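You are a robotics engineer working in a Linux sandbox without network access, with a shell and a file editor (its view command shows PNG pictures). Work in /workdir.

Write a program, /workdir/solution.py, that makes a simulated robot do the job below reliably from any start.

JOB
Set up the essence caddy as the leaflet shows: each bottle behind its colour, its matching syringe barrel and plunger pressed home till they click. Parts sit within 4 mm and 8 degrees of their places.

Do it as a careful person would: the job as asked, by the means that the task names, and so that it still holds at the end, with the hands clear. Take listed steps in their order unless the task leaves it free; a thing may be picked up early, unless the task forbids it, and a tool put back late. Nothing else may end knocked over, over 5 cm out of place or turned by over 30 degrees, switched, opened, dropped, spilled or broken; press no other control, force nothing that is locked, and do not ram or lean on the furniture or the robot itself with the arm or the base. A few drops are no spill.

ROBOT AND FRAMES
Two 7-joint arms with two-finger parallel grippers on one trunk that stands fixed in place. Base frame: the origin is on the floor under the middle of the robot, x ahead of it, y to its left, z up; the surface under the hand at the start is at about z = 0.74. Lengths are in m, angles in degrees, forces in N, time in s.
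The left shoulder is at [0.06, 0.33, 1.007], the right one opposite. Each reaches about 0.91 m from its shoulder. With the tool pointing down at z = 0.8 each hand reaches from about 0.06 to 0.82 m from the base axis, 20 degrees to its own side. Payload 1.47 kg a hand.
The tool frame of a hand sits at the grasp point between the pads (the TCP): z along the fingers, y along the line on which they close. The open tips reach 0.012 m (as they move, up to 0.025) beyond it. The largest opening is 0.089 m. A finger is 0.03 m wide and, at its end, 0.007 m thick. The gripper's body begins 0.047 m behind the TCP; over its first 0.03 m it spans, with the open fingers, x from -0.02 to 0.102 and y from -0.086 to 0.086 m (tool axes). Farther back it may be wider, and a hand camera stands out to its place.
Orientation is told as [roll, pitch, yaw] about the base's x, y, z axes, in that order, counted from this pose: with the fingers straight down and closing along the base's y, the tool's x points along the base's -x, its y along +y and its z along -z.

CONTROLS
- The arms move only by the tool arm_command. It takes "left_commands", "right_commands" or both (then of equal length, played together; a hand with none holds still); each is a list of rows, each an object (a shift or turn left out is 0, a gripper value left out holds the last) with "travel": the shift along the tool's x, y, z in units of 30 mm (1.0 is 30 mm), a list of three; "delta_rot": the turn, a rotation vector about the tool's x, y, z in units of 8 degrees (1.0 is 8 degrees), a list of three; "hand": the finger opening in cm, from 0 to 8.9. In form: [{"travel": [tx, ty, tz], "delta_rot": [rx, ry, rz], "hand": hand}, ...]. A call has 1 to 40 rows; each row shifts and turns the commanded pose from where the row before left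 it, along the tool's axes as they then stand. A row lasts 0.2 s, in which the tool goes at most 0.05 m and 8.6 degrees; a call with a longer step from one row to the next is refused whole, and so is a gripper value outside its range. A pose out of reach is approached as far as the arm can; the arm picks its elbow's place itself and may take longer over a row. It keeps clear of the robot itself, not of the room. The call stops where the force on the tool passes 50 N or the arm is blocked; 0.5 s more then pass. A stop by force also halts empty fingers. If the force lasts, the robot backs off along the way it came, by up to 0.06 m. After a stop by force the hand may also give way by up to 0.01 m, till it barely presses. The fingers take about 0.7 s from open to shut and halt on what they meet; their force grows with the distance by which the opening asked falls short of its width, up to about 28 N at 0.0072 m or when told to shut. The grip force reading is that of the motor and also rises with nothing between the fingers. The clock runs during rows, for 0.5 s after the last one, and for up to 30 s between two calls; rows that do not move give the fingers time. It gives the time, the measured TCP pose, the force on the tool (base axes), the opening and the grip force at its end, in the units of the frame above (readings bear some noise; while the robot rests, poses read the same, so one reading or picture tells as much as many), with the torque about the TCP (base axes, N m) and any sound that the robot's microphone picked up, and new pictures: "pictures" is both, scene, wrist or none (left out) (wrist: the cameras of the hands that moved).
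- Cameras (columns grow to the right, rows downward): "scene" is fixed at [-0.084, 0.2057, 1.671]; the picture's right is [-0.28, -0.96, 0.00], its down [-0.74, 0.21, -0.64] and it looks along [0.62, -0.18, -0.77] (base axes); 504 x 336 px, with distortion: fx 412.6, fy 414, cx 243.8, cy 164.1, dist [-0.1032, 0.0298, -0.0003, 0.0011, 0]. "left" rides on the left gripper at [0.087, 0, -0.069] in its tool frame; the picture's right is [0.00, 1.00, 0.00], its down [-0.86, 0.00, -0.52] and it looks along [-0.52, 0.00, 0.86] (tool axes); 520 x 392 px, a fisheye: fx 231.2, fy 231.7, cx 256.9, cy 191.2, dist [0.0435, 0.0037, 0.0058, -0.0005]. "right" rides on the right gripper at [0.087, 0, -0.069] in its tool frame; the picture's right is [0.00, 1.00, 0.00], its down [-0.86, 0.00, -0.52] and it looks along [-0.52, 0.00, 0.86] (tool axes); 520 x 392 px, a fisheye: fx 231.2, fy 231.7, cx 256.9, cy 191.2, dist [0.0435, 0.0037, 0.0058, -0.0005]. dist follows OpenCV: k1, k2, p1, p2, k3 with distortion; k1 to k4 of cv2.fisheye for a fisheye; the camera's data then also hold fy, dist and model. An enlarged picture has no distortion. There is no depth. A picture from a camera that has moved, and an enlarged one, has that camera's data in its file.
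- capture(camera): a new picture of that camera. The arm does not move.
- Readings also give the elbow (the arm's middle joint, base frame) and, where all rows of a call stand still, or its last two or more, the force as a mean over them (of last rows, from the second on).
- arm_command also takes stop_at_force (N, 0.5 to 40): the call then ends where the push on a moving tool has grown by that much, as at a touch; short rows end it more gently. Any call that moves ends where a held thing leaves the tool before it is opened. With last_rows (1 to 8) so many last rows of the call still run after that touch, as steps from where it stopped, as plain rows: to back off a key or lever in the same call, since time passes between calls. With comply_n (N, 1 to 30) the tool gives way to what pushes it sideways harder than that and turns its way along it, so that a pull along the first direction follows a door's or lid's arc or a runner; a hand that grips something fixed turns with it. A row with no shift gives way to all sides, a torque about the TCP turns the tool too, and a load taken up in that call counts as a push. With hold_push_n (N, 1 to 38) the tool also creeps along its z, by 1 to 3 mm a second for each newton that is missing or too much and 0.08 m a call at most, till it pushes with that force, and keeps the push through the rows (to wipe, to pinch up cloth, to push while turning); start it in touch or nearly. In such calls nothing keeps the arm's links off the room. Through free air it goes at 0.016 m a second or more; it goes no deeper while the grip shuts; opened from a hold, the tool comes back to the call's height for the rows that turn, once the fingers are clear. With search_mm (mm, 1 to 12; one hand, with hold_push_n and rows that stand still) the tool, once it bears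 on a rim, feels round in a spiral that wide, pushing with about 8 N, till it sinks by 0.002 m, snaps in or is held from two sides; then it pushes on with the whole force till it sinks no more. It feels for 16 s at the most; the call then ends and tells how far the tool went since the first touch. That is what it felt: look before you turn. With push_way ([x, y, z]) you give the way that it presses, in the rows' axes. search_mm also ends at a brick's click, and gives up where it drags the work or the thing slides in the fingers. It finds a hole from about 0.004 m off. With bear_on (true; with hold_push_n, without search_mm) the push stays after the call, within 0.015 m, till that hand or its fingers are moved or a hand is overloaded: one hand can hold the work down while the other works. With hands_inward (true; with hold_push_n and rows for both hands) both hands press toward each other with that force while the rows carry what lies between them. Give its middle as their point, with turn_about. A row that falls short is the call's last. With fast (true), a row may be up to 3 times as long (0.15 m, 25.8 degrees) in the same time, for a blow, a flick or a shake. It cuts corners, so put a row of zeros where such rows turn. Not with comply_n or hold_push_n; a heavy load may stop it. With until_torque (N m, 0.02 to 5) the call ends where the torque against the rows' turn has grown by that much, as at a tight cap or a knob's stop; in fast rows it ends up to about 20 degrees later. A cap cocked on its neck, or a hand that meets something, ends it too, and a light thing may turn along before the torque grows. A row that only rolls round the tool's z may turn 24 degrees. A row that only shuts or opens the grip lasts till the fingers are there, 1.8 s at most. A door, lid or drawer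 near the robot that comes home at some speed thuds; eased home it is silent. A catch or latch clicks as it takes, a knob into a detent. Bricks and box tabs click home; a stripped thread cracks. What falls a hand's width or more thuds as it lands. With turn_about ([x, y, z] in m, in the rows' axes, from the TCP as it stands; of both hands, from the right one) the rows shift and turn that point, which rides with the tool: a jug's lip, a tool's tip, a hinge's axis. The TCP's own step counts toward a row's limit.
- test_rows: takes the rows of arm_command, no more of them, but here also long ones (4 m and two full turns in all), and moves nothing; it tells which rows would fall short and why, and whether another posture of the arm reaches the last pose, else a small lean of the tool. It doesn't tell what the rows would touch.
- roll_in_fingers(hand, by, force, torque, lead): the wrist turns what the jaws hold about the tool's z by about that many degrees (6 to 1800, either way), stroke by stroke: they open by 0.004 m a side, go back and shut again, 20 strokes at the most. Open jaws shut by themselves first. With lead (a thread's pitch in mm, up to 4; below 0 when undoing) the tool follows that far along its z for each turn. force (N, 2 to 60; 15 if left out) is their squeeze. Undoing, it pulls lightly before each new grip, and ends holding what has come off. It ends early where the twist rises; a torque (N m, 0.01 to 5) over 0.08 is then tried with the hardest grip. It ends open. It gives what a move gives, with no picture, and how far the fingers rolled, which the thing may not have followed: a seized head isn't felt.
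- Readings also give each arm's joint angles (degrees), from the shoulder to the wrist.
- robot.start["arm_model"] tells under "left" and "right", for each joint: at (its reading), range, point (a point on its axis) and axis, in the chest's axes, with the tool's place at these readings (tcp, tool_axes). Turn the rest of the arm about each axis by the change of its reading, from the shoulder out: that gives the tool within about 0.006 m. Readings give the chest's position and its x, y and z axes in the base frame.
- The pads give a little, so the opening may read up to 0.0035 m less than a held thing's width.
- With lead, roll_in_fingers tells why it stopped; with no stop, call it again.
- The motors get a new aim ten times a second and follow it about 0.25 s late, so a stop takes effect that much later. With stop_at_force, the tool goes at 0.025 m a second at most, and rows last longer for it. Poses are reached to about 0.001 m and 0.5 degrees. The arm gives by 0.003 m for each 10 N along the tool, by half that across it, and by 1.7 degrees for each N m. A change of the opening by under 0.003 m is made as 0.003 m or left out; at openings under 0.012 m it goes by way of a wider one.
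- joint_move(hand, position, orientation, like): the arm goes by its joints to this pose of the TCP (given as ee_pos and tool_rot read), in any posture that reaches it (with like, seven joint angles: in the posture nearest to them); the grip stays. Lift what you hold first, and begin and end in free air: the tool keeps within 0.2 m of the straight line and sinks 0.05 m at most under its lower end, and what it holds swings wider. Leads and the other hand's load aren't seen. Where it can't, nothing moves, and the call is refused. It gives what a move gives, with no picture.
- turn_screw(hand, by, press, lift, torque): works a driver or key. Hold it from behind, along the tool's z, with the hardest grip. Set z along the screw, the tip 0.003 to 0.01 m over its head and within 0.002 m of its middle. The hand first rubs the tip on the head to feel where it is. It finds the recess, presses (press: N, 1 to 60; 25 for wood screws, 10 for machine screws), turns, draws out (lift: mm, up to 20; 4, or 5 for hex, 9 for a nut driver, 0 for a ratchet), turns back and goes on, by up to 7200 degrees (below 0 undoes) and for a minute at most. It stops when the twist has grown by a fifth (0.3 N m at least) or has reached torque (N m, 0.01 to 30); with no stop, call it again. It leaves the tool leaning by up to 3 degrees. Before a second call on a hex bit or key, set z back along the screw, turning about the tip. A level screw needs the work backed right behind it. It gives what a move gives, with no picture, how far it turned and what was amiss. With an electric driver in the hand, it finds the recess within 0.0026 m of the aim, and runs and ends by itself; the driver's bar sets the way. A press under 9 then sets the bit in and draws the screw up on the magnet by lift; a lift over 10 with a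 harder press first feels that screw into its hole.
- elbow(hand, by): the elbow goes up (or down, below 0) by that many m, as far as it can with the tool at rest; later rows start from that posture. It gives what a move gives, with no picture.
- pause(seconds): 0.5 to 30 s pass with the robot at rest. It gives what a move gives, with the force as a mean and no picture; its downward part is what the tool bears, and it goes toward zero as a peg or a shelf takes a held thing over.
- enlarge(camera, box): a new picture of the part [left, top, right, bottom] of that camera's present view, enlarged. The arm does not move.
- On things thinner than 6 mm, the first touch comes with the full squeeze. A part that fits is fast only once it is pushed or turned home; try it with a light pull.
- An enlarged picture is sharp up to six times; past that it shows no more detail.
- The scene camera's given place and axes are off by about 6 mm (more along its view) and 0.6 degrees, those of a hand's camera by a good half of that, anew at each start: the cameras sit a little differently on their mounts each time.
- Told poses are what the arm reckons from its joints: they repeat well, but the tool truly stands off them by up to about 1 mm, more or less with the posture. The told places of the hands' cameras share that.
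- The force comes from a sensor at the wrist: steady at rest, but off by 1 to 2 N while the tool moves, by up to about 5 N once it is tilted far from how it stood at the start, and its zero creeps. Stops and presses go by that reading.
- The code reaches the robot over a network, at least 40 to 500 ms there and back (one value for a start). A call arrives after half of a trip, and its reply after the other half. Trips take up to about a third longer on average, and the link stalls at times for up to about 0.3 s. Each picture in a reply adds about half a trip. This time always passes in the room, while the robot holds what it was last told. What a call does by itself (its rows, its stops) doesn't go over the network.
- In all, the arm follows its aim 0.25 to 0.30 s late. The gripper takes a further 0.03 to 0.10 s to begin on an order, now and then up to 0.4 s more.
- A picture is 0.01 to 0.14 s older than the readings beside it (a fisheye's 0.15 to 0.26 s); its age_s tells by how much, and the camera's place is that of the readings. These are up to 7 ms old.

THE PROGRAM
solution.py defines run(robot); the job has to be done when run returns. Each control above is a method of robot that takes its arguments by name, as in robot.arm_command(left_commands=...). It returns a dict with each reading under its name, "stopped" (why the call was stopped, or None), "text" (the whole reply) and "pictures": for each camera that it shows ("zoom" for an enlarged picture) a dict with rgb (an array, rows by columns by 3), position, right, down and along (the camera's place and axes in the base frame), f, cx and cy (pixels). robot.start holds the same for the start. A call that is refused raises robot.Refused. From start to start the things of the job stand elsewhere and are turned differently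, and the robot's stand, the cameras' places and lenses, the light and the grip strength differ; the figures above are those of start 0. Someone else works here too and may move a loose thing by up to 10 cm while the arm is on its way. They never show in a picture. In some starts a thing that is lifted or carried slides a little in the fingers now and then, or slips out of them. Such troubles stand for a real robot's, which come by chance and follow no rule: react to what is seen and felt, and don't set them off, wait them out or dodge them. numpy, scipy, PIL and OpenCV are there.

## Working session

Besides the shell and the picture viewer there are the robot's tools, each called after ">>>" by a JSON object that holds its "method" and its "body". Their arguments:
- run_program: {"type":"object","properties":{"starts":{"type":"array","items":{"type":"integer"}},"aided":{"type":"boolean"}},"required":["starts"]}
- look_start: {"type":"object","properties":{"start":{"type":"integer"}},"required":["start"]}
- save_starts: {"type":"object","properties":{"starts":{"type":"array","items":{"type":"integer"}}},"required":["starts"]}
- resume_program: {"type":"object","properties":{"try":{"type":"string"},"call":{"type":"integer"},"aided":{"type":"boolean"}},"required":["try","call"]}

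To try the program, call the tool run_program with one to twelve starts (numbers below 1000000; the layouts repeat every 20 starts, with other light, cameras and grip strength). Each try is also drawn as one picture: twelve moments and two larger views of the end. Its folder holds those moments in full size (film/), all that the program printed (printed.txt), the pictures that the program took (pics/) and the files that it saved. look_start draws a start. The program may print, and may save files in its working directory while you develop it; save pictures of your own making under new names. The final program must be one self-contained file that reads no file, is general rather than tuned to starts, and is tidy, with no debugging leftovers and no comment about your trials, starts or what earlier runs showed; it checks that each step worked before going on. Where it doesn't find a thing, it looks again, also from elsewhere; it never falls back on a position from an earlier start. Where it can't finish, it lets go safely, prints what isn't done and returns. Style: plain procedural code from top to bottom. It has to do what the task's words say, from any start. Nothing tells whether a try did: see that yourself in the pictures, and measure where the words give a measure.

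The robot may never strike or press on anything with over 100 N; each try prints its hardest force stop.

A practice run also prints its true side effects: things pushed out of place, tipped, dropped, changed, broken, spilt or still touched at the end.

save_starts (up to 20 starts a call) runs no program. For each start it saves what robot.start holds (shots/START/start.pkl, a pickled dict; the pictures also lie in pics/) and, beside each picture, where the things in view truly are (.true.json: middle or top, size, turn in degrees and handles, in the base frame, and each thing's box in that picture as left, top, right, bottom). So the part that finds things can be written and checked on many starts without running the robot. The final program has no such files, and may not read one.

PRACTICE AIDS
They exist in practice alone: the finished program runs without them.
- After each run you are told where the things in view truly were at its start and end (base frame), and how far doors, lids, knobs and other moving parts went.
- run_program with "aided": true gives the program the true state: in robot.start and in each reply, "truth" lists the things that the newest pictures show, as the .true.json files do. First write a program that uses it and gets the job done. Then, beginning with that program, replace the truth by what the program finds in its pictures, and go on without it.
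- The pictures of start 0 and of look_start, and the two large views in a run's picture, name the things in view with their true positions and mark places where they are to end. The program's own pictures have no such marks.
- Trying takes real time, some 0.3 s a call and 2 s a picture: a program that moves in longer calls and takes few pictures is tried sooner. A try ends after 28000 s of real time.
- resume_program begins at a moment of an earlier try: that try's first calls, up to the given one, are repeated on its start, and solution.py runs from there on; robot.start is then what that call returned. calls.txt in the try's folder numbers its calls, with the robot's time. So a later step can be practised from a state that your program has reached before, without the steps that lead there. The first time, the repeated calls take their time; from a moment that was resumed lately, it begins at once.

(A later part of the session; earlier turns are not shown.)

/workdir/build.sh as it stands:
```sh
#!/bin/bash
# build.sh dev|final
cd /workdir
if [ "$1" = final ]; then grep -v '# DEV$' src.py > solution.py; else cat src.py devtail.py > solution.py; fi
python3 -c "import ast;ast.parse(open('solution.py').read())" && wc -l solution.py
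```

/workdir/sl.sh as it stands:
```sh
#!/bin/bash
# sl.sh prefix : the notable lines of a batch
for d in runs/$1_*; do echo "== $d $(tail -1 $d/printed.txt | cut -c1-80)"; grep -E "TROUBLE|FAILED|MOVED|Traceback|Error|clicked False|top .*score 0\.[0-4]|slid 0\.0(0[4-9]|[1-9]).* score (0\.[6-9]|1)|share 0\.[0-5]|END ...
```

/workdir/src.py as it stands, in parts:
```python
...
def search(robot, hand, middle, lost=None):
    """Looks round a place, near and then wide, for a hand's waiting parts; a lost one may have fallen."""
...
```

>>> {"method": "run_program", "body": {"starts": [110,111,112,114,115,116,117,119], "aided": true}}

```text
start 110: the program ran to its end; ended at 687 s after 414 calls; force stops 0; side effects: none; picture: runs/032_start110/film.png
truly, at the start (base frame, m): marble essence caddy middle [0.338, 0.104, 0.755], turned -112.0 degrees; red essence bottle middle [0.262, 0.283, 0.784], turned -94.0 degrees; blue essence bottle middle [0.338, 0.294, 0.784], turned 64.0 degrees; orange essence bottle middle [0.43, 0.412, 0.784], turned -66.0 degrees; red syringe barrel middle [0.253, -0.125, 0.782], turned -87.0 degrees; red syringe plunger middle [0.305, -0.122, 0.785], turned -87.0 degrees; blue syringe barrel middle [0.255, -0.171, 0.79], turned -87.0 degrees; blue syringe plunger middle [0.302, -0.076, 0.793], turned -87.0 degrees; orange syringe barrel middle [0.251, -0.079, 0.796], turned -87.0 degrees; orange syringe plunger middle [0.307, -0.168, 0.799], turned -87.0 degrees; syringe block middle [0.279, -0.124, 0.76], turned -87.0 degrees; essence caddy leaflet middle [0.563, 0.107, 0.873], turned -90.0 degrees
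truly, at the end (base frame, m): marble essence caddy middle [0.338, 0.104, 0.755], turned -112.0 degrees; red essence bottle middle [0.376, 0.166, 0.792], turned 65.0 degrees; blue essence bottle middle [0.348, 0.099, 0.792], turned -67.0 degrees; orange essence bottle middle [0.322, 0.032, 0.792], turned -136.0 degrees; red syringe barrel middle [0.376, 0.166, 0.862], turned 14.0 degrees; red syringe plunger middle [0.376, 0.166, 0.878], turned -3.0 degrees; blue syringe barrel middle [0.348, 0.098, 0.87], turned 166.0 degrees; blue syringe plunger middle [0.348, 0.098, 0.886], turned -110.0 degrees; orange syringe barrel middle [0.322, 0.032, 0.876], turned -176.0 degrees; orange syringe plunger middle [0.322, 0.032, 0.892], turned 5.0 degrees; white spray pump middle [0.405, 0.63, 0.802], turned -90.0 degrees; scrap tray middle [0.295, 0.58, 0.752], turned -90.0 degrees; pump block middle [0.405, 0.63, 0.786], turned -90.0 degrees; perfume flacon middle [0.39, 0.77, 0.787], turned -90.0 degrees
The caddy is set up.

start 111: the program ran to its end; ended at 678 s after 411 calls; force stops 0; side effects: none; picture: runs/032_start111/film.png
truly, at the start (base frame, m): marble essence caddy middle [0.417, 0.056, 0.755], turned -95.0 degrees; red essence bottle middle [0.403, 0.303, 0.784], turned -97.0 degrees; blue essence bottle middle [0.429, 0.23, 0.784], turned -60.0 degrees; orange essence bottle middle [0.32, 0.348, 0.784], turned -150.0 degrees; red syringe barrel middle [0.384, -0.172, 0.782], turned -63.0 degrees; red syringe plunger middle [0.431, -0.148, 0.785], turned -63.0 degrees; blue syringe barrel middle [0.405, -0.213, 0.79], turned -63.0 degrees; blue syringe plunger middle [0.41, -0.107, 0.793], turned -63.0 degrees; orange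 syringe barrel middle [0.363, -0.13, 0.796], turned -63.0 degrees; orange syringe plunger middle [0.451, -0.189, 0.799], turned -63.0 degrees; essence caddy leaflet middle [0.598, 0.038, 0.873], turned -88.0 degrees; syringe block middle [0.407, -0.16, 0.76], turned -63.0 degrees
truly, at the end (base frame, m): marble essence caddy middle [0.417, 0.056, 0.755], turned -95.0 degrees; red essence bottle middle [0.434, 0.126, 0.792], turned -157.0 degrees; blue essence bottle middle [0.428, 0.054, 0.792], turned -69.0 degrees; orange essence bottle middle [0.422, -0.016, 0.792], turned 50.0 degrees; red syringe barrel middle [0.434, 0.126, 0.862], turned -14.0 degrees; red syringe plunger middle [0.434, 0.126, 0.878], turned -46.0 degrees; blue syringe barrel middle [0.428, 0.054, 0.87], turned -32.0 degrees; blue syringe plunger middle [0.428, 0.054, 0.886], turned -27.0 degrees; orange syringe barrel middle [0.422, -0.016, 0.876], turned -14.0 degrees; orange syringe plunger middle [0.422, -0.016, 0.892], turned -3.0 degrees; white spray pump middle [0.455, 0.58, 0.802], turned -90.0 degrees; scrap tray middle [0.345, 0.53, 0.752], turned -90.0 degrees; pump block middle [0.455, 0.58, 0.786], turned -90.0 degrees; perfume flacon middle [0.44, 0.72, 0.787], turned -90.0 degrees
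The caddy is set up.

start 112: the program ran to its end; ended at 687 s after 423 calls; force stops 0; side effects: none; picture: runs/032_start112/film.png
truly, at the start (base frame, m): marble essence caddy middle [0.574, 0.045, 0.755], turned -98.0 degrees; red essence bottle middle [0.491, 0.219, 0.784], turned 82.0 degrees; blue essence bottle middle [0.594, 0.215, 0.784], turned -117.0 degrees; orange essence bottle middle [0.573, 0.335, 0.784], turned -169.0 degrees; red syringe barrel middle [0.505, -0.16, 0.782], turned -101.0 degrees; red syringe plunger middle [0.556, -0.17, 0.785], turned -101.0 degrees; blue syringe barrel middle [0.496, -0.205, 0.79], turned -101.0 degrees; blue syringe plunger middle [0.565, -0.125, 0.793], turned -101.0 degrees; orange syringe barrel middle [0.514, -0.115, 0.796], turned -101.0 degrees; orange syringe plunger middle [0.547, -0.215, 0.799], turned -101.0 degrees; syringe block middle [0.53, -0.165, 0.76], turned -101.0 degrees; essence caddy leaflet middle [0.751, 0.015, 0.873], turned -89.0 degrees
truly, at the end (base frame, m): marble essence caddy middle [0.574, 0.045, 0.755], turned -98.0 degrees; red essence bottle middle [0.596, 0.115, 0.792], turned 32.0 degrees; blue essence bottle middle [0.585, 0.043, 0.792], turned -168.0 degrees; orange essence bottle middle [0.575, -0.028, 0.792], turned 130.0 degrees; red syringe barrel middle [0.596, 0.115, 0.862], turned -70.0 degrees; red syringe plunger middle [0.596, 0.115, 0.878], turned -86.0 degrees; blue syringe barrel middle [0.585, 0.043, 0.87], turned -51.0 degrees; blue syringe plunger middle [0.585, 0.043, 0.886], turned -112.0 degrees; orange syringe barrel middle [0.575, -0.028, 0.876], turned -50.0 degrees; orange syringe plunger middle [0.575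, -0.028, 0.892], turned -95.0 degrees; scrap tray middle [0.495, 0.53, 0.752], turned -90.0 degrees; white spray pump middle [0.605, 0.58, 0.802], turned -90.0 degrees
truly, parts that move: light switch rocker turns from -7 (shut) to 7 (open) degrees: 7 at the start, 7 to 7 on the way, 7 at the end
The caddy is set up.

start 114: the program ran to its end; ended at 673 s after 433 calls; force stops 0; side effects: none; picture: runs/032_start114/film.png
truly, at the start (base frame, m): marble essence caddy middle [0.396, 0.13, 0.755], turned -71.0 degrees; red essence bottle middle [0.301, 0.298, 0.784], turned -90.0 degrees; blue essence bottle middle [0.399, 0.313, 0.784], turned -116.0 degrees; orange essence bottle middle [0.492, 0.41, 0.784], turned -74.0 degrees; red syringe barrel middle [0.333, -0.106, 0.782], turned -80.0 degrees; red syringe plunger middle [0.385, -0.097, 0.785], turned -80.0 degrees; blue syringe barrel middle [0.341, -0.151, 0.79], turned -80.0 degrees; blue syringe plunger middle [0.377, -0.052, 0.793], turned -80.0 degrees; orange syringe barrel middle [0.326, -0.061, 0.796], turned -80.0 degrees; orange syringe plunger middle [0.392, -0.143, 0.799], turned -80.0 degrees; syringe block middle [0.359, -0.102, 0.76], turned -80.0 degrees; essence caddy leaflet middle [0.6, 0.121, 0.873], turned -89.0 degrees
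truly, at the end (base frame, m): marble essence caddy middle [0.396, 0.129, 0.755], turned -71.0 degrees; red essence bottle middle [0.384, 0.201, 0.792], turned -1.0 degrees; blue essence bottle middle [0.405, 0.133, 0.792], turned -112.0 degrees; orange essence bottle middle [0.429, 0.064, 0.792], turned 132.0 degrees; red syringe barrel middle [0.384, 0.201, 0.862], turned -31.0 degrees; red syringe plunger middle [0.384, 0.201, 0.878], turned -65.0 degrees; blue syringe barrel middle [0.405, 0.133, 0.87], turned -12.0 degrees; blue syringe plunger middle [0.405, 0.133, 0.886], turned -83.0 degrees; orange syringe barrel middle [0.429, 0.064, 0.876], turned -12.0 degrees; orange syringe plunger middle [0.429, 0.064, 0.892], turned -84.0 degrees; white spray pump middle [0.455, 0.63, 0.802], turned -90.0 degrees; scrap tray middle [0.345, 0.58, 0.752], turned -90.0 degrees; pump block middle [0.455, 0.63, 0.786], turned -90.0 degrees
The caddy is set up.

start 115: the program ran to its end; ended at 790 s after 420 calls; force stops 0; side effects: none; picture: runs/032_start115/film.png
truly, at the start (base frame, m): marble essence caddy middle [0.353, 0.158, 0.755], turned -92.0 degrees; red essence bottle middle [0.278, 0.372, 0.784], turned -76.0 degrees; blue essence bottle middle [0.378, 0.37, 0.784], turned 19.0 degrees; orange essence bottle middle [0.425, 0.517, 0.784], turned 24.0 degrees; red syringe barrel middle [0.345, -0.07, 0.782], turned -73.0 degrees; red syringe plunger middle [0.395, -0.055, 0.785], turned -73.0 degrees; blue syringe barrel middle [0.359, -0.114, 0.79], turned -73.0 degrees; blue syringe plunger middle [0.381, -0.011, 0.793], turned -73.0 degrees; orange syringe barrel middle [0.332, -0.026, 0.796], turned -73.0 degrees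; orange syringe plunger middle [0.408, -0.099, 0.799], turned -73.0 degrees; syringe block middle [0.37, -0.062, 0.76], turned -73.0 degrees; essence caddy leaflet middle [0.557, 0.175, 0.873], turned -93.0 degrees; light switch rocker middle [0.685, 0.2, 1.193], turned to 7.0 degrees (shut -7.0, open 7.0); white spray pump middle [0.405, 0.68, 0.802], turned -90.0 degrees; pump block middle [0.405, 0.68, 0.786], turned -90.0 degrees
truly, at the end (base frame, m): marble essence caddy middle [0.353, 0.158, 0.755], turned -92.0 degrees; red essence bottle middle [0.367, 0.229, 0.792], turned -36.0 degrees; blue essence bottle middle [0.363, 0.158, 0.792], turned -91.0 degrees; orange essence bottle middle [0.362, 0.086, 0.792], turned -106.0 degrees; red syringe barrel middle [0.367, 0.229, 0.862], turned -44.0 degrees; red syringe plunger middle [0.367, 0.229, 0.878], turned -15.0 degrees; blue syringe plunger middle [0.363, 0.158, 0.886], turned -20.0 degrees; orange syringe barrel middle [0.362, 0.086, 0.876], turned -33.0 degrees; orange syringe plunger middle [0.362, 0.086, 0.892], turned -81.0 degrees; white spray pump middle [0.405, 0.68, 0.802], turned -90.0 degrees; scrap tray middle [0.295, 0.63, 0.752], turned -90.0 degrees; pump block middle [0.405, 0.68, 0.786], turned -90.0 degrees
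truly, parts that move: light switch rocker turns from -7 (shut) to 7 (open) degrees: 7 at the start, 7 to 7 on the way, 7 at the end
The caddy is set up.

start 116: the program ran to its end; ended at 676 s after 446 calls; force stops 0; side effects: none; picture: runs/032_start116/film.png
truly, at the start (base frame, m): marble essence caddy middle [0.33, 0.118, 0.755], turned -94.0 degrees; red essence bottle middle [0.296, 0.356, 0.784], turned -177.0 degrees; blue essence bottle middle [0.371, 0.35, 0.784], turned -163.0 degrees; orange essence bottle middle [0.347, 0.428, 0.784], turned 1.0 degrees; red syringe barrel middle [0.325, -0.123, 0.782], turned -85.0 degrees; red syringe plunger middle [0.377, -0.119, 0.785], turned -85.0 degrees; blue syringe barrel middle [0.329, -0.169, 0.79], turned -85.0 degrees; blue syringe plunger middle [0.373, -0.073, 0.793], turned -85.0 degrees; orange syringe barrel middle [0.322, -0.078, 0.796], turned -85.0 degrees; orange syringe plunger middle [0.381, -0.165, 0.799], turned -85.0 degrees; syringe block middle [0.351, -0.121, 0.76], turned -85.0 degrees; essence caddy leaflet middle [0.554, 0.095, 0.873], turned -89.0 degrees
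truly, at the end (base frame, m): marble essence caddy middle [0.33, 0.118, 0.755], turned -94.0 degrees; red essence bottle middle [0.346, 0.189, 0.792], turned -137.0 degrees; blue essence bottle middle [0.341, 0.117, 0.792], turned -175.0 degrees; orange essence bottle middle [0.336, 0.045, 0.792], turned -129.0 degrees; red syringe barrel middle [0.346, 0.19, 0.862], turned -24.0 degrees; red syringe plunger middle [0.346, 0.19, 0.878], turned 19.0 degrees; blue syringe barrel middle [0.341, 0.117, 0.87], turned 5.0 degrees; blue syringe plunger middle [0.341, 0.117, 0.886], turned -92.0 degrees; orange syringe barrel middle [0.336, 0.045, 0.876], turned -164.0 degrees; orange syringe plunger middle [0.336, 0.045, 0.892], turned -107.0 degrees; scrap tray middle [0.295, 0.58, 0.752], turned -90.0 degrees; pump block middle [0.405, 0.63, 0.786], turned -90.0 degrees
The caddy is set up.

start 117: the program ran to its end; ended at 873 s after 444 calls; force stops 0; side effects: none; picture: runs/032_start117/film.png
truly, at the start (base frame, m): marble essence caddy middle [0.411, 0.061, 0.755], turned -92.0 degrees; red essence bottle middle [0.31, 0.242, 0.784], turned 44.0 degrees; blue essence bottle middle [0.447, 0.224, 0.784], turned -80.0 degrees; orange essence bottle middle [0.472, 0.377, 0.784], turned 51.0 degrees; red syringe barrel middle [0.308, -0.14, 0.782], turned -91.0 degrees; red syringe plunger middle [0.36, -0.14, 0.785], turned -91.0 degrees; blue syringe barrel middle [0.307, -0.186, 0.79], turned -91.0 degrees; blue syringe plunger middle [0.36, -0.094, 0.793], turned -91.0 degrees; orange syringe barrel middle [0.308, -0.094, 0.796], turned -91.0 degrees; orange syringe plunger middle [0.359, -0.186, 0.799], turned -91.0 degrees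; essence caddy leaflet middle [0.604, 0.091, 0.873], turned -90.0 degrees; syringe block middle [0.334, -0.14, 0.76], turned -91.0 degrees; light switch rocker middle [0.735, 0.1, 1.193], turned to 7.0 degrees (shut -7.0, open 7.0)
truly, at the end (base frame, m): marble essence caddy middle [0.411, 0.061, 0.755], turned -92.0 degrees; red essence bottle middle [0.424, 0.132, 0.792], turned -56.0 degrees; blue essence bottle middle [0.421, 0.06, 0.792], turned -81.0 degrees; orange essence bottle middle [0.419, -0.01, 0.792], turned -26.0 degrees; red syringe barrel middle [0.424, 0.132, 0.862], turned -30.0 degrees; red syringe plunger middle [0.424, 0.132, 0.878], turned -40.0 degrees; blue syringe barrel middle [0.421, 0.06, 0.87], turned 0.0 degrees; blue syringe plunger middle [0.421, 0.06, 0.886], turned -142.0 degrees; orange syringe barrel middle [0.419, -0.01, 0.876], turned -33.0 degrees; orange syringe plunger middle [0.419, -0.01, 0.892], turned -124.0 degrees; white spray pump middle [0.455, 0.58, 0.802], turned -90.0 degrees; scrap tray middle [0.345, 0.53, 0.752], turned -90.0 degrees; pump block middle [0.455, 0.58, 0.786], turned -90.0 degrees; perfume flacon middle [0.44, 0.72, 0.787], turned -90.0 degrees
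truly, parts that move: light switch rocker turns from -7 (shut) to 7 (open) degrees: 7 at the start, 7 to 7 on the way, 7 at the end
The caddy is set up.

start 119: the program ran to its end; ended at 650 s after 408 calls; force stops 0; side effects: none; picture: runs/032_start119/film.png
truly, at the start (base frame, m): marble essence caddy middle [0.382, 0.0, 0.755], turned -86.0 degrees; red essence bottle middle [0.359, 0.2, 0.784], turned -34.0 degrees; blue essence bottle middle [0.451, 0.168, 0.784], turned -77.0 degrees; orange essence bottle middle [0.441, 0.256, 0.784], turned -168.0 degrees; red syringe barrel middle [0.407, -0.214, 0.782], turned -92.0 degrees; red syringe plunger middle [0.459, -0.216, 0.785], turned -92.0 degrees; blue syringe barrel middle [0.406, -0.26, 0.79], turned -92.0 degrees; blue syringe plunger middle [0.461, -0.17, 0.793], turned -92.0 degrees; orange syringe barrel middle [0.409, -0.168, 0.796], turned -92.0 degrees; orange syringe plunger middle [0.458, -0.262, 0.799], turned -92.0 degrees; syringe block middle [0.433, -0.215, 0.76], turned -92.0 degrees; essence caddy leaflet middle [0.611, 0.01, 0.873], turned -90.0 degrees
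truly, at the end (base frame, m): marble essence caddy middle [0.382, 0.0, 0.755], turned -86.0 degrees; red essence bottle middle [0.39, 0.074, 0.792], turned -84.0 degrees; blue essence bottle middle [0.394, 0.002, 0.792], turned -77.0 degrees; orange essence bottle middle [0.398, -0.072, 0.792], turned 172.0 degrees; red syringe barrel middle [0.39, 0.074, 0.862], turned -55.0 degrees; red syringe plunger middle [0.39, 0.074, 0.878], turned -44.0 degrees; blue syringe barrel middle [0.394, 0.002, 0.87], turned -31.0 degrees; blue syringe plunger middle [0.394, 0.002, 0.886], turned -96.0 degrees; orange syringe barrel middle [0.398, -0.072, 0.876], turned -23.0 degrees; orange syringe plunger middle [0.398, -0.072, 0.892], turned -73.0 degrees; white spray pump middle [0.455, 0.53, 0.802], turned -90.0 degrees; scrap tray middle [0.345, 0.48, 0.752], turned -90.0 degrees; pump block middle [0.455, 0.53, 0.786], turned -90.0 degrees; perfume flacon middle [0.44, 0.67, 0.787], turned -90.0 degrees
The caddy is set up.
```

```bash
cd /workdir; ./sl.sh 032 150 7; for d in runs/032_*; do echo -n "$(grep -c ' trial' $d/log.txt) "; done; echo; grep -h -A1 "set down 0.7[45]" runs/032_*/log.txt | grep caddy | awk '{print $6}' | sort | uniq -c | paste -s
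```

```text
== runs/032_start110 The caddy is set up.
200.9 #121   slid 0.0180 score 0.98 ERR [-0.4  0.1 -0.4] true tilt 0 seen 0
687.1 #414 END calls 414 pictures 81 lowest elbow 0.9891 real 674
== runs/032_start111 The caddy is set up.
201.1 #125   slid 0.0175 score 0.98 ERR [-0.1 -0.5  0.7] true tilt 0 seen 0
678.3 #411 END calls 411 pictures 82 lowest elbow 1.1499 real 625
== runs/032_start112 The caddy is set up.
120.5 #82   slid 0.0180 score 1.00 ERR [-0.5  0.3  0.2] true tilt 0 seen 0
686.6 #423 END calls 423 pictures 83 lowest elbow 1.168 real 642
== runs/032_start114 The caddy is set up.
200.0 #127   slid 0.0165 score 0.99 ERR [1.2 0.3 1.5] true tilt 0 seen 0
211.9 #134   slid 0.0050 score 0.96 ERR [ 2.1 -0.   1.9] true tilt 0 seen 0
672.8 #433 END calls 433 pictures 80 lowest elbow 1.0999 real 673
== runs/032_start115 The caddy is set up.
146.5 #81   slid 0.0170 score 0.94 ERR [0.5 0.6 0.4] true tilt 0 seen 0
790.1 #420 END calls 420 pictures 84 lowest elbow 1.124 real 708
== runs/032_start116 The caddy is set up.
118.8 #80   slid 0.0170 score 0.95 ERR [2.1 1.  1. ] true tilt 0 seen 0
675.9 #446 END calls 446 pictures 84 lowest elbow 1.0758 real 652
== runs/032_start117 The caddy is set up.
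157.0 #82 TROUBLE stopped in row 3 (left hand): the held thing left the tool; the commanded pose is now the measured one None [([0.4557, 0.3591, 0.849
157.0 #82 GO FAILED left [0.426 0.319 0.849] [ 6.  0. -0.] off [29.7 40.   0. ] [16.  0. -0.] [-50.9, -4.3, 46.8, 141.6, 4.2, 41.5, 8.5]
157.0 #82 FAILED ('bottle', 'orange') holds False 0.0357 foot [0.4563 0.3591 0.795 ] from [0.4711 0.3776 0.74  ]
175.3 #93 spot top ('bottle', 'orange') score 0.28 ERR [ -67.3 -359.8    8. ] true tilt 0
313.2 #161   slid 0.0175 score 1.00 ERR [-0.5  1.8  0.3] true tilt 0 seen 0
873.2 #444 END calls 444 pictures 92 lowest elbow 1.0621 real 809
== runs/032_start119 The caddy is set up.
119.2 #81   slid 0.0170 score 0.94 ERR [-0.1  0.1  1.5] true tilt 0 seen 0
650.0 #408 END calls 408 pictures 83 lowest elbow 1.1741 real 656
9 9 9 9 9 10 9 9 
      2 0.86	      1 0.87	     10 0.88	      8 0.89	      3 0.90
```

```bash
cd /workdir; ./build.sh final; sed -n 1,62p solution.py; sed -n 868,1160p solution.py
```

```text
1160 solution.py
"""Sets up the essence caddy: bottles into their wells, then the barrels, then the plungers."""
from contextlib import suppress
from itertools import permutations

import cv2
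import numpy as np
from scipy.optimize import least_squares
from scipy.sparse.csgraph import dijkstra
from scipy.spatial.transform import Rotation

# ---- The kit (m). A part is (kind, colour); where it is, is told by the middle of its top and its axis.
UP = np.array([0.0, 0.0, 1.0])
TABLE = 0.74
COLOURS = ("orange", "blue", "red")
BOTTLES = [("bottle", colour) for colour in COLOURS]
SYRINGE_PARTS = [(kind, colour) for kind in ("barrel", "plunger") for colour in COLOURS]
PARTS = BOTTLES + SYRINGE_PARTS
CADDY_TOP = TABLE + 0.030
CADDY_HALF = (0.1135, 0.0445)
BLOCK_TOP = TABLE + 0.040
BLOCK_HALF = (0.067, 0.047)
LABEL_HALF = (0.0277, 0.0092)
LABEL_Y, WELL_Y, WELL_RADIUS = -0.030, 0.011, 0.0226
SLOT_X = {"red": -0.072, "blue": 0.0, "orange": 0.072}
BODY_RADIUS = 0.0225
TOP_RADIUS = {"bottle": {"red": 0.0135, "blue": 0.0135, "orange": 0.0135},
              "barrel": {"red": 0.012, "blue": 0.0135, "orange": 0.0159},
              "plunger": {"red": 0.009, "blue": 0.0105, "orange": 0.0129}}
LENGTH = {"bottle": {"red": 0.088, "blue": 0.088, "orange": 0.088},
          "barrel": {"red": 0.072, "blue": 0.088, "orange": 0.100},
          "plunger": {"red": 0.078, "blue": 0.094, "orange": 0.106}}
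BORE = {"red": 0.006, "blue": 0.0075, "orange": 0.0099}
STORED_FOOT = {"bottle": TABLE, "barrel": TABLE + 0.006, "plunger": TABLE + 0.006}
HOME_FOOT = {"bottle": TABLE + 0.008, "barrel": TABLE + 0.086, "plunger": TABLE + 0.099}

# ---- The robot. A hand's angles are (heading, lean, tilt) in degrees; at 0, 0, 0 the fingers
# point down with the camera on the far side, and a tilt swings the fingers away from the robot.
SIDE = {"left": 1, "right": -1}
HAND_FOR = {"bottle": "left", "barrel": "right", "plunger": "right"}
CAMERA_AT = np.array([0.087, 0.0, -0.0695])
CAMERA_AXES = np.array([[0, 1, 0], [-0.8564, 0, -0.5163], [-0.5163, 0, 0.8564]]).T
FINGER_TIP = 0.025
WIDE_OPEN = 0.089
HIGH = 1.08
USUAL_POSTURE = [0, 0, 0, 130, 0, 45, 0]
# From where a hand looks over the table: (x, y toward its own side, tilt).
LOOKOUTS = [(0.44, 0.06, 15), (0.46, 0.06, 40), (0.34, 0.0, 5), (0.45, -0.1, 20), (0.42, 0.25, 25), (0.5, -0.05, 45)]
# A hold is the point of a part between the pads: (depth under the part's top, distance beyond the TCP).
PLAIN_HOLD = {"bottle": (0.038, 0.004), "barrel": (0.0, 0.004), "plunger": (0.0, 0.004)}
BEST_TILT = {"bottle": 0, "barrel": 15, "plunger": 15}
# Where to feel for a mouth, in steps ahead of and beside the hand.
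PROBES = sorted(((ahead, aside, 0) for ahead in range(-3, 4) for aside in (-1, 0, 1)),
                key=lambda probe: np.hypot(probe[0], 2.5 * probe[1]))[:17]

# ---- What the program has learnt so far:
# reply: the last readings            heading: each hand's heading, counted on past a half turn
# opening: the opening last asked     clicked: whether a click was heard
# white, lens, mount: for each hand's camera its white, its lens and how it sits on its mount
# caddy, block: their (x, y, yaw)     parts: the (top, axis) of each part whose place is known
# seen: where each part was last      placed: the parts that are home       tried: the holds tried
known = {}

def search(robot, hand, middle, lost=None):
    """Looks round a place, near and then wide, for a hand's waiting parts; a lost one may have fallen."""
    parts = [part for part in PARTS if HAND_FOR[part[0]] == hand and part not in known["placed"]]
    before = {part: known["parts"].pop(part) for part in parts if part in known["parts"]}
    left, away = caddy_ways()
    middle = middle - max((middle - caddy_point(0, 0, 0)) @ away - 0.05, 0) * away
    views, tried = [], []
    set_fingers(robot, hand, WIDE_OPEN)
    for ring in (((0.1, -0.04), (0, 0.05), (-0.1, -0.04)), ((-0.24, 0.03), (0, -0.12), (0.24, 0.03))):
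        for along, across in ring:
            view_from_above(robot, hand, middle + along * left + across * away, 1.05)
            views.append(look(robot, hand))
        for part in sorted(set(parts) - set(known["parts"]), key=lambda part: (part == lost, part)):
            pose = find_standing(robot, hand, views, part, middle, tried) or before.get(part)
            if pose is None and part == lost:
                pose = find_fallen(robot, hand, views, part, middle)
            if pose is not None:
                known["parts"][part], known["seen"][part] = pose, pose[0]
        if all(part in known["parts"] for part in ([lost] if lost else parts)):
            return


# ---------------------------------------------------------------- handling

def holds(hand, part):
    """Tells whether the fingers have halted on something as wide as that part."""
    return known["opening"] + 0.003 < known["reply"][hand + "_grip_width"] < girth(part) + 0.003


def let_go(robot, hand, part, grip):
    """Opens the fingers and lifts them clear."""
    set_fingers(robot, hand, girth(part) + 0.014)
    slide(robot, hand, [((max(grip[0] @ grip[1], 0) + 0.049) * UP, 0.012)])


def take(robot, part, hold, angles):
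    """Grips a part; gives the grip, which is its top and its axis in the tool frame, or None if that fails."""
    hand, axes = HAND_FOR[part[0]], tool_axes(angles)
    top, axis = known["parts"][part]
    if upright(axis):
        arrived = travel(robot, hand, under_camera(top, axes, safe_level(top, top, 0.03)), angles)
        top = measure_top(robot, hand, part, top) if arrived else None
        if top is None:
            return None
    set_fingers(robot, hand, opening_for(part, hold))
    place, above = grip_place(top, axis, hold, axes), (hold[0] + 0.034) * unit(UP - axes[2, 1] * axes[:, 1])
    if not (travel(robot, hand, place + above, angles) and go(robot, hand, place + above, angles)):
        return None
    if upright(axis) and top[2] - size(part)[1] < TABLE + 0.01 and not shows_at(robot, hand, part, top, 0.2):
        return None
    if not (slide(robot, hand, [(-above, 0.003)], touch=4) and go(robot, hand, place, angles, 0.001)):
        slide(robot, hand, [(0.002 * unit(above), 0.002)])
    if np.linalg.norm(tool_pose(hand)[0] - place) < 0.005:
        set_fingers(robot, hand, width_at(part, hold) - 0.009)
        if holds(hand, part):
            here, axes = tool_pose(hand)
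            return np.array([top - here, axis]) @ axes
        set_fingers(robot, hand, opening_for(part, hold))
    slide(robot, hand, [(above, 0.012)])
    return None


def foot_of(hand, part, grip):
    place, axes = tool_pose(hand)
    return place + axes @ (grip[0] - size(part)[1] * grip[1])


def place_for(part, grip, foot, angles):
    """Where the hand stands, turned like that, when the foot of the part it holds is at `foot`."""
    return foot - tool_axes(angles) @ (grip[0] - size(part)[1] * grip[1])


def carry(robot, part, grip, foot, angles):
    """Takes a bottle to a place slowly, low and round the other things, and keeps the grip up to date if it slides."""
    hand = HAND_FOR[part[0]]
    start, first = foot_of(hand, part, grip), hand_angles(hand)
    _, corners = way_round(start, foot, [top for top, _ in known["parts"].values()])
    level, turning = max(start[2], foot[2]), np.abs(angles - first)[1:].max() > 3
    if corners is None or turning:
        level, corners = safe_level(start, foot, 0.035 * turning), [foot[:2]]
    stops = [start[:2]]
    for corner in corners:
        stops += list(np.linspace(stops[-1], corner, int(np.linalg.norm(corner - stops[-1]) / 0.08) + 2)[1:])
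    for stop, turned in zip(stops, np.linspace(first, angles, len(stops))):
        place = place_for(part, grip, np.r_[stop, level], turned)
        if not (go(robot, hand, place, turned, 0.004, touch=6) and holds(hand, part)):
            return False
        if slid := measure_slide(robot, hand, part, grip):
            grip[0] -= slid * grip[1]
            slide(robot, hand, [(slid * UP, 0.005)])
    return go(robot, hand, place_for(part, grip, foot, angles), angles, touch=6) and holds(hand, part)


def push_on(hand, idle):
    """The force on the hand, beyond an idle reading."""
    return np.array(known["reply"][hand + "_contact_force"]) - idle


def set_down(robot, part, grip, floor):
    """Lowers the held part till its foot bears, giving way to a rim that it brushes; gives the foot's height."""
    hand = HAND_FOR[part[0]]
    idle = push_on(hand, 0)
    slide(robot, hand, [((floor + 0.004 - foot_of(hand, part, grip)[2]) * UP, 0.002), (-0.006 * UP, 0.001)], touch=3)
    for _ in range(25):
        if foot_of(hand, part, grip)[2] < floor + 0.002 or push_on(hand, idle)[2] > 6 or not holds(hand, part):
            break
        slide(robot, hand, [(np.r_[0.00012 * push_on(hand, idle)[:2], -0.0015], 0.001)])
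    slide(robot, hand, [(0.0003 * max(push_on(hand, idle)[2] - 1, 0) * UP, 0.001)])
    return foot_of(hand, part, grip)[2]


def press(robot, hand):
    """Pushes straight down, steering against the arm's give, till it clicks; then takes the load off."""
    start = tool_pose(hand)[0]
    idle = push_on(hand, 0)
    sent = np.zeros(3)
    while not known["clicked"] and push_on(hand, idle)[2] < 24 and sent[2] > -0.035:
        step = np.r_[(start - tool_pose(hand)[0])[:2], -0.003]
        slide(robot, hand, [(step, 0.002)])
        sent += step
    sunk = (tool_pose(hand)[0] - start)[2]
    slide(robot, hand, [(sunk * UP - sent, 0.002)])
    return known["clicked"]


def feel_in(robot, part, grip, angles, mouth, floor, to_click=False):
    """Lowers the held part into a mouth, trying round about while it meets the rim; tells whether it went in."""
    hand = HAND_FOR[part[0]]
    known["clicked"] = False
    for probe in PROBES:
        over = np.r_[(mouth + 0.0025 * turn(np.radians(angles[0])) @ probe)[:2], foot_of(hand, part, grip)[2]]
        if not (go(robot, hand, place_for(part, grip, over, angles), angles) and holds(hand, part)):
            return False
        foot = set_down(robot, part, grip, floor)
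        if press(robot, hand) if to_click else foot < mouth[2] - 0.007:
            return True
        slide(robot, hand, [((0.025 if part[0] == "bottle" else 0.008) * UP, 0.004)])
    return False


def put_bottle(robot, part, grip, angles):
    """Stands the held bottle in its well; tells whether it is there."""
    hand, mouth = HAND_FOR[part[0]], np.r_[home_top(part)[:2], CADDY_TOP]
    if not (carry(robot, part, grip, mouth + 0.025 * UP, angles)
            and feel_in(robot, part, grip, angles, mouth, HOME_FOOT["bottle"])):
        return False
    let_go(robot, hand, part, grip)
    return check_caddy(robot, hand) and at_home(robot, part)


def bring_over(robot, part, grip, angles):
    """Brings the held part over its mouth, measured anew unless the part hides it; gives that mouth, or None."""
    hand, length = HAND_FOR[part[0]], size(part)[1]
    mouth = home_top(part_under(part))
    level = max(mouth[2] + length + 0.03, safe_level(mouth, mouth, length + 0.005))
    if not (slide(robot, hand, [(0.045 * UP, 0.008)])
            and travel(robot, hand, under_camera(mouth, tool_axes(angles), level), angles, length + 0.005)):
        return None
    if np.linalg.norm(grip[0]) < 0.025 and -1 < angles[2] < 61:
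        mouth = measure_top(robot, hand, part_under(part), mouth, 0.012)
        if mouth is None:
            return None
    over = place_for(part, grip, mouth + 0.02 * UP, angles)
    arrived = go(robot, hand, np.r_[over[:2], level], angles, 0.002) and go(robot, hand, over, angles)
    return mouth if arrived else None


def put_barrel(robot, part, grip, angles):
    """Presses the held barrel into its bottle; tells whether it clicked."""
    mouth = bring_over(robot, part, grip, angles)
    if mouth is None or not feel_in(robot, part, grip, angles, mouth, HOME_FOOT["barrel"], to_click=True):
        return False
    let_go(robot, HAND_FOR[part[0]], part, grip)
    return True


def push_home(robot, part, top):
    """Pushes with the shut fingertips on a part whose top is at that place or under it; tells whether it clicked."""
    hand = HAND_FOR[part[0]]
    angles = min(best_put(part, PLAIN_HOLD[part[0]], tilt, 0) for tilt in range(0, 61, 5))[1]
    place = top + 0.002 * UP - tool_axes(angles) @ [-0.013, 0, FINGER_TIP]
    set_fingers(robot, hand, 0)
    if not (travel(robot, hand, place + 0.02 * UP, angles) and go(robot, hand, place, angles)):
        return False
    known["clicked"] = False
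    slide(robot, hand, [((home_top(part)[2] + 0.005 - top[2]) * UP, 0.002)], touch=4)
    clicked = press(robot, hand)
    slide(robot, hand, [(0.03 * UP, 0.01)])
    return clicked


def put_plunger(robot, part, grip, angles):
    """Starts the held plunger in its barrel and pushes it home; tells whether it clicked."""
    hand = HAND_FOR[part[0]]
    mouth = bring_over(robot, part, grip, angles)
    if mouth is None:
        return False
    fingers = (hand_outline(0)[:30] @ tool_axes(angles)[2]).min() + place_for(part, grip, np.zeros(3), angles)[2]
    if not feel_in(robot, part, grip, angles, mouth, max(HOME_FOOT["plunger"] + 0.017, mouth[2] + 0.007 - fingers)):
        return False
    top = np.r_[mouth[:2], foot_of(hand, part, grip)[2] + size(part)[1]]
    let_go(robot, hand, part, grip)
    return push_home(robot, part, top)


def put_back(robot, part, grip, foot, angles):
    """Returns a part that would not go in to where it was taken from."""
    hand, length = HAND_FOR[part[0]], size(part)[1]
    if part[0] == "bottle":
        if carry(robot, part, grip, np.r_[foot[:2], max(foot[2], CADDY_TOP) + 0.035], angles) or holds(hand, part):
            set_down(robot, part, grip, foot[2])
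    elif slide(robot, hand, [(0.03 * UP, 0.005)]):
        if travel(robot, hand, place_for(part, grip, foot + 0.055 * UP, angles), angles, length + 0.005):
            feel_in(robot, part, grip, angles, foot + 0.034 * UP, foot[2])


def install(robot, part):
    """One go at a part, from finding it to seeing it home; tells whether it is."""
    hand, lost = HAND_FOR[part[0]], part not in known["parts"]
    park(robot)
    if (lost or part[0] == "bottle") and not check_caddy(robot, hand):
        return False
    if lost and at_home(robot, part):
        return part[0] == "bottle" or push_home(robot, part, home_top(part) + 0.03 * UP)
    if lost:
        search(robot, hand, known["seen"][part], part)
    if part not in known["parts"]:
        return False
    cost, hold, take_angles, put_angles = choose_hold(part)
    grip = take(robot, part, hold, take_angles) if cost < 300 else None
    del known["parts"][part]
    if grip is None:
        return False
    origin = foot_of(hand, part, grip)
    if {"bottle": put_bottle, "barrel": put_barrel, "plunger": put_plunger}[part[0]](robot, part, grip, put_angles):
        return True
    if holds(hand, part):
        put_back(robot, part, grip, origin, take_angles)
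    known["seen"][part] = foot_of(hand, part, grip)
    let_go(robot, hand, part, grip)
    return False


def get_ready(robot):
    """Learns the cameras' colours and lenses from the first pictures and takes both hands up and aside."""
    start = robot.start
    known.update(reply=start, heading={}, clicked=False, white={}, lens={}, mount={},
                 caddy=None, parts={}, seen={}, placed=[], tried=[])
    for hand in SIDE:
        picture = start["pictures"][hand]
        known["white"][hand] = np.median(picture["rgb"][365:385, 200:320], axis=(0, 1)) * [1.03, 1, 0.98] + 1
        known["mount"][hand] = np.zeros(6)
        known["lens"][hand] = make_view(hand, picture)
        known["heading"][hand] = 180 * SIDE[hand] * np.sign(start[hand + "_joint angles"][6])
        here = tool_pose(hand)[0]
        go(robot, hand, np.array([min(here[0], 0.45), here[1], HIGH]), hand_angles(hand), 0.01)
    park(robot)


def survey(robot):
    """Finds the caddy, how the cameras sit, the parts and their block; tells whether the work can begin."""
    if not find_caddy(robot, "right"):
        return False
    for hand in ("right", "left"):
        if not (calibrate(robot, hand) or find_caddy(robot, hand) and calibrate(robot, hand)):
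            return False
        middle = caddy_point(0, 0, TABLE) + 0.22 * SIDE[hand] * caddy_ways()[0]
        known["seen"].update({part: middle for part in PARTS if HAND_FOR[part[0]] == hand})
        search(robot, hand, middle)
        park(robot)
    stored = np.array([known["seen"][part][:2] for part in SYRINGE_PARTS])
    lengthwise = np.linalg.svd(stored - stored.mean(axis=0))[2][0]
    known["block"] = np.r_[stored.mean(axis=0), np.arctan2(lengthwise[1], lengthwise[0])]
    return True


def set_up_caddy(robot):
    """Puts the parts in, in the leaflet's order; what won't go in gets a second turn at the end."""
    bottles = min(permutations(BOTTLES), key=cost_of_order)
    for part in 2 * [*bottles, *SYRINGE_PARTS]:
        due = part not in known["placed"] and (part in BOTTLES or part_under(part) in known["placed"])
        if due and any(install(robot, part) for _ in range(4)):
            known["placed"].append(part)
            known["parts"][part] = home_top(part), UP


def run(robot):
    get_ready(robot)
    if survey(robot):
        set_up_caddy(robot)
    park(robot)
    missing = [f"{colour} {kind}" for kind, colour in PARTS if (kind, colour) not in known["placed"]]
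    print("Not done: " + ", ".join(missing) if missing else "The caddy is set up.")
```

```bash
cd /workdir; python3 - <<'E'
import glob,re
for f in sorted(glob.glob('runs/0*/log.txt')):
    if f[5:8] in('021','022','023','024','025'): continue
    plan=None
    for l in open(f):
        m=re.search(r"plan (\(.*?\))",l)
        if m: plan=m[1]
        if 'TRUTH MOVED' in l: print(f[5:17],plan,l.strip()[:130])
E
grep -h -E "^Not done|left the tool" runs/02[06-9]_*/log.txt runs/03*/log.txt | grep TROUBLE | wc -l;  grep -h "FAILED (" runs/02[06-9]_*/log.txt runs/03*/log.txt | cut -c1-150; ls -d runs/02[0678]_* runs/03[02]_* | wc -l
```

```text
014_start44/ ('bottle', 'orange') 58.1 #37 TRUTH MOVED orange essence bottle [0.393, 0.336, 0.784] [0.359, 0.398, 0.784]
014_start45/ ('bottle', 'orange') 61.5 #38 TRUTH MOVED orange essence bottle [0.436, 0.35, 0.784] [0.477, 0.297, 0.784]
014_start48/ ('bottle', 'orange') 57.8 #34 TRUTH MOVED orange essence bottle [0.517, 0.391, 0.784] [0.454, 0.41, 0.784]
019_start48/ ('bottle', 'blue') 86.2 #61 TRUTH MOVED blue essence bottle [0.527, 0.216, 0.784] [0.577, 0.217, 0.784]
020_start57/ ('bottle', 'red') 198.2 #116 TRUTH MOVED red essence bottle [0.31, 0.242, 0.784] [0.296, 0.178, 0.784]
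020_start59/ ('bottle', 'red') 134.0 #98 TRUTH MOVED red essence bottle [0.359, 0.2, 0.784] [0.358, 0.257, 0.784]
026_start73/ ('bottle', 'orange') 209.3 #120 TRUTH MOVED orange essence bottle [0.892, 0.231, 0.784] [0.954, 0.245, 0.784]
027_start53/ ('bottle', 'orange') 194.3 #110 TRUTH MOVED orange essence bottle [0.892, 0.231, 0.784] [0.861, 0.185, 0.784]
027_start72/ ('bottle', 'orange') 185.8 #114 TRUTH MOVED orange essence bottle [0.573, 0.335, 0.784] [0.535, 0.289, 0.784]
030_start120 ('bottle', 'orange') 111.2 #68 TRUTH MOVED orange essence bottle [0.843, 0.151, 0.784] [0.871, 0.236, 0.784]
8
198.0 #91 FAILED ('bottle', 'blue') holds False 0.0356 foot [0.3372 0.2929 0.7808] from [0.3378 0.294  0.74  ]
156.9 #98 FAILED ('bottle', 'blue') holds True 0.0436 foot [0.4289 0.1234 0.7829] from [0.4295 0.2304 0.74  ]
569.6 #325 FAILED ('plunger', 'red') holds True 0.0175 foot [0.7124 0.0635 0.8984] from [ 0.4946 -0.1751  0.746 ]
112.3 #69 FAILED ('bottle', 'blue') holds False 0.0337 foot [0.3716 0.2821 0.7812] from [0.3778 0.3699 0.74  ]
426.9 #253 FAILED ('plunger', 'orange') holds False 0.0167 foot [ 0.4079 -0.0993  0.7836] from [ 0.4071 -0.0987  0.746 ]
215.8 #111 FAILED ('bottle', 'red') holds False 0.0355 foot [0.2758 0.2702 0.7814] from [0.2623 0.283  0.74  ]
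186.6 #114 FAILED ('bottle', 'red') holds False 0.0588 foot [0.5357 0.1389 0.8724] from [0.4898 0.2194 0.74  ]
248.6 #141 FAILED ('bottle', 'red') holds True 0.0435 foot [0.569  0.1593 0.7962] from [0.569  0.1595 0.7961]
332.8 #176 FAILED ('bottle', 'red') holds True 0.0435 foot [0.5704 0.1574 0.7955] from [0.5699 0.1578 0.7961]
412.0 #208 FAILED ('bottle', 'red') holds True 0.0435 foot [0.5688 0.1573 0.7961] from [0.5688 0.1577 0.7962]
668.9 #373 FAILED ('plunger', 'red') holds False 0.0 foot [0.71   0.0602 0.8971] from [ 0.4948 -0.1747  0.746 ]
233.3 #137 FAILED ('bottle', 'orange') holds False 0.0364 foot [0.8604 0.2167 0.795 ] from [0.8912 0.2311 0.74  ]
731.8 #418 FAILED ('plunger', 'red') holds False 0.0 foot [0.7101 0.0596 0.8932] from [ 0.4944 -0.1769  0.746 ]
242.2 #151 FAILED ('bottle', 'red') holds False 0.0352 foot [0.325  0.2932 0.7898] from [0.3258 0.293  0.74  ]
215.2 #135 FAILED ('bottle', 'orange') holds False 0.0356 foot [0.4323 0.3289 0.7954] from [0.4323 0.3286 0.74  ]
157.0 #82 FAILED ('bottle', 'orange') holds False 0.0357 foot [0.4563 0.3591 0.795 ] from [0.4711 0.3776 0.74  ]
50
```

```bash
cd /workdir; ./build.sh final; grep -n -i -E "truth|DEV|note\(|open\(|pickle" solution.py | head; cp solution.py final_v4.py
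```

```text
1160 solution.py
```

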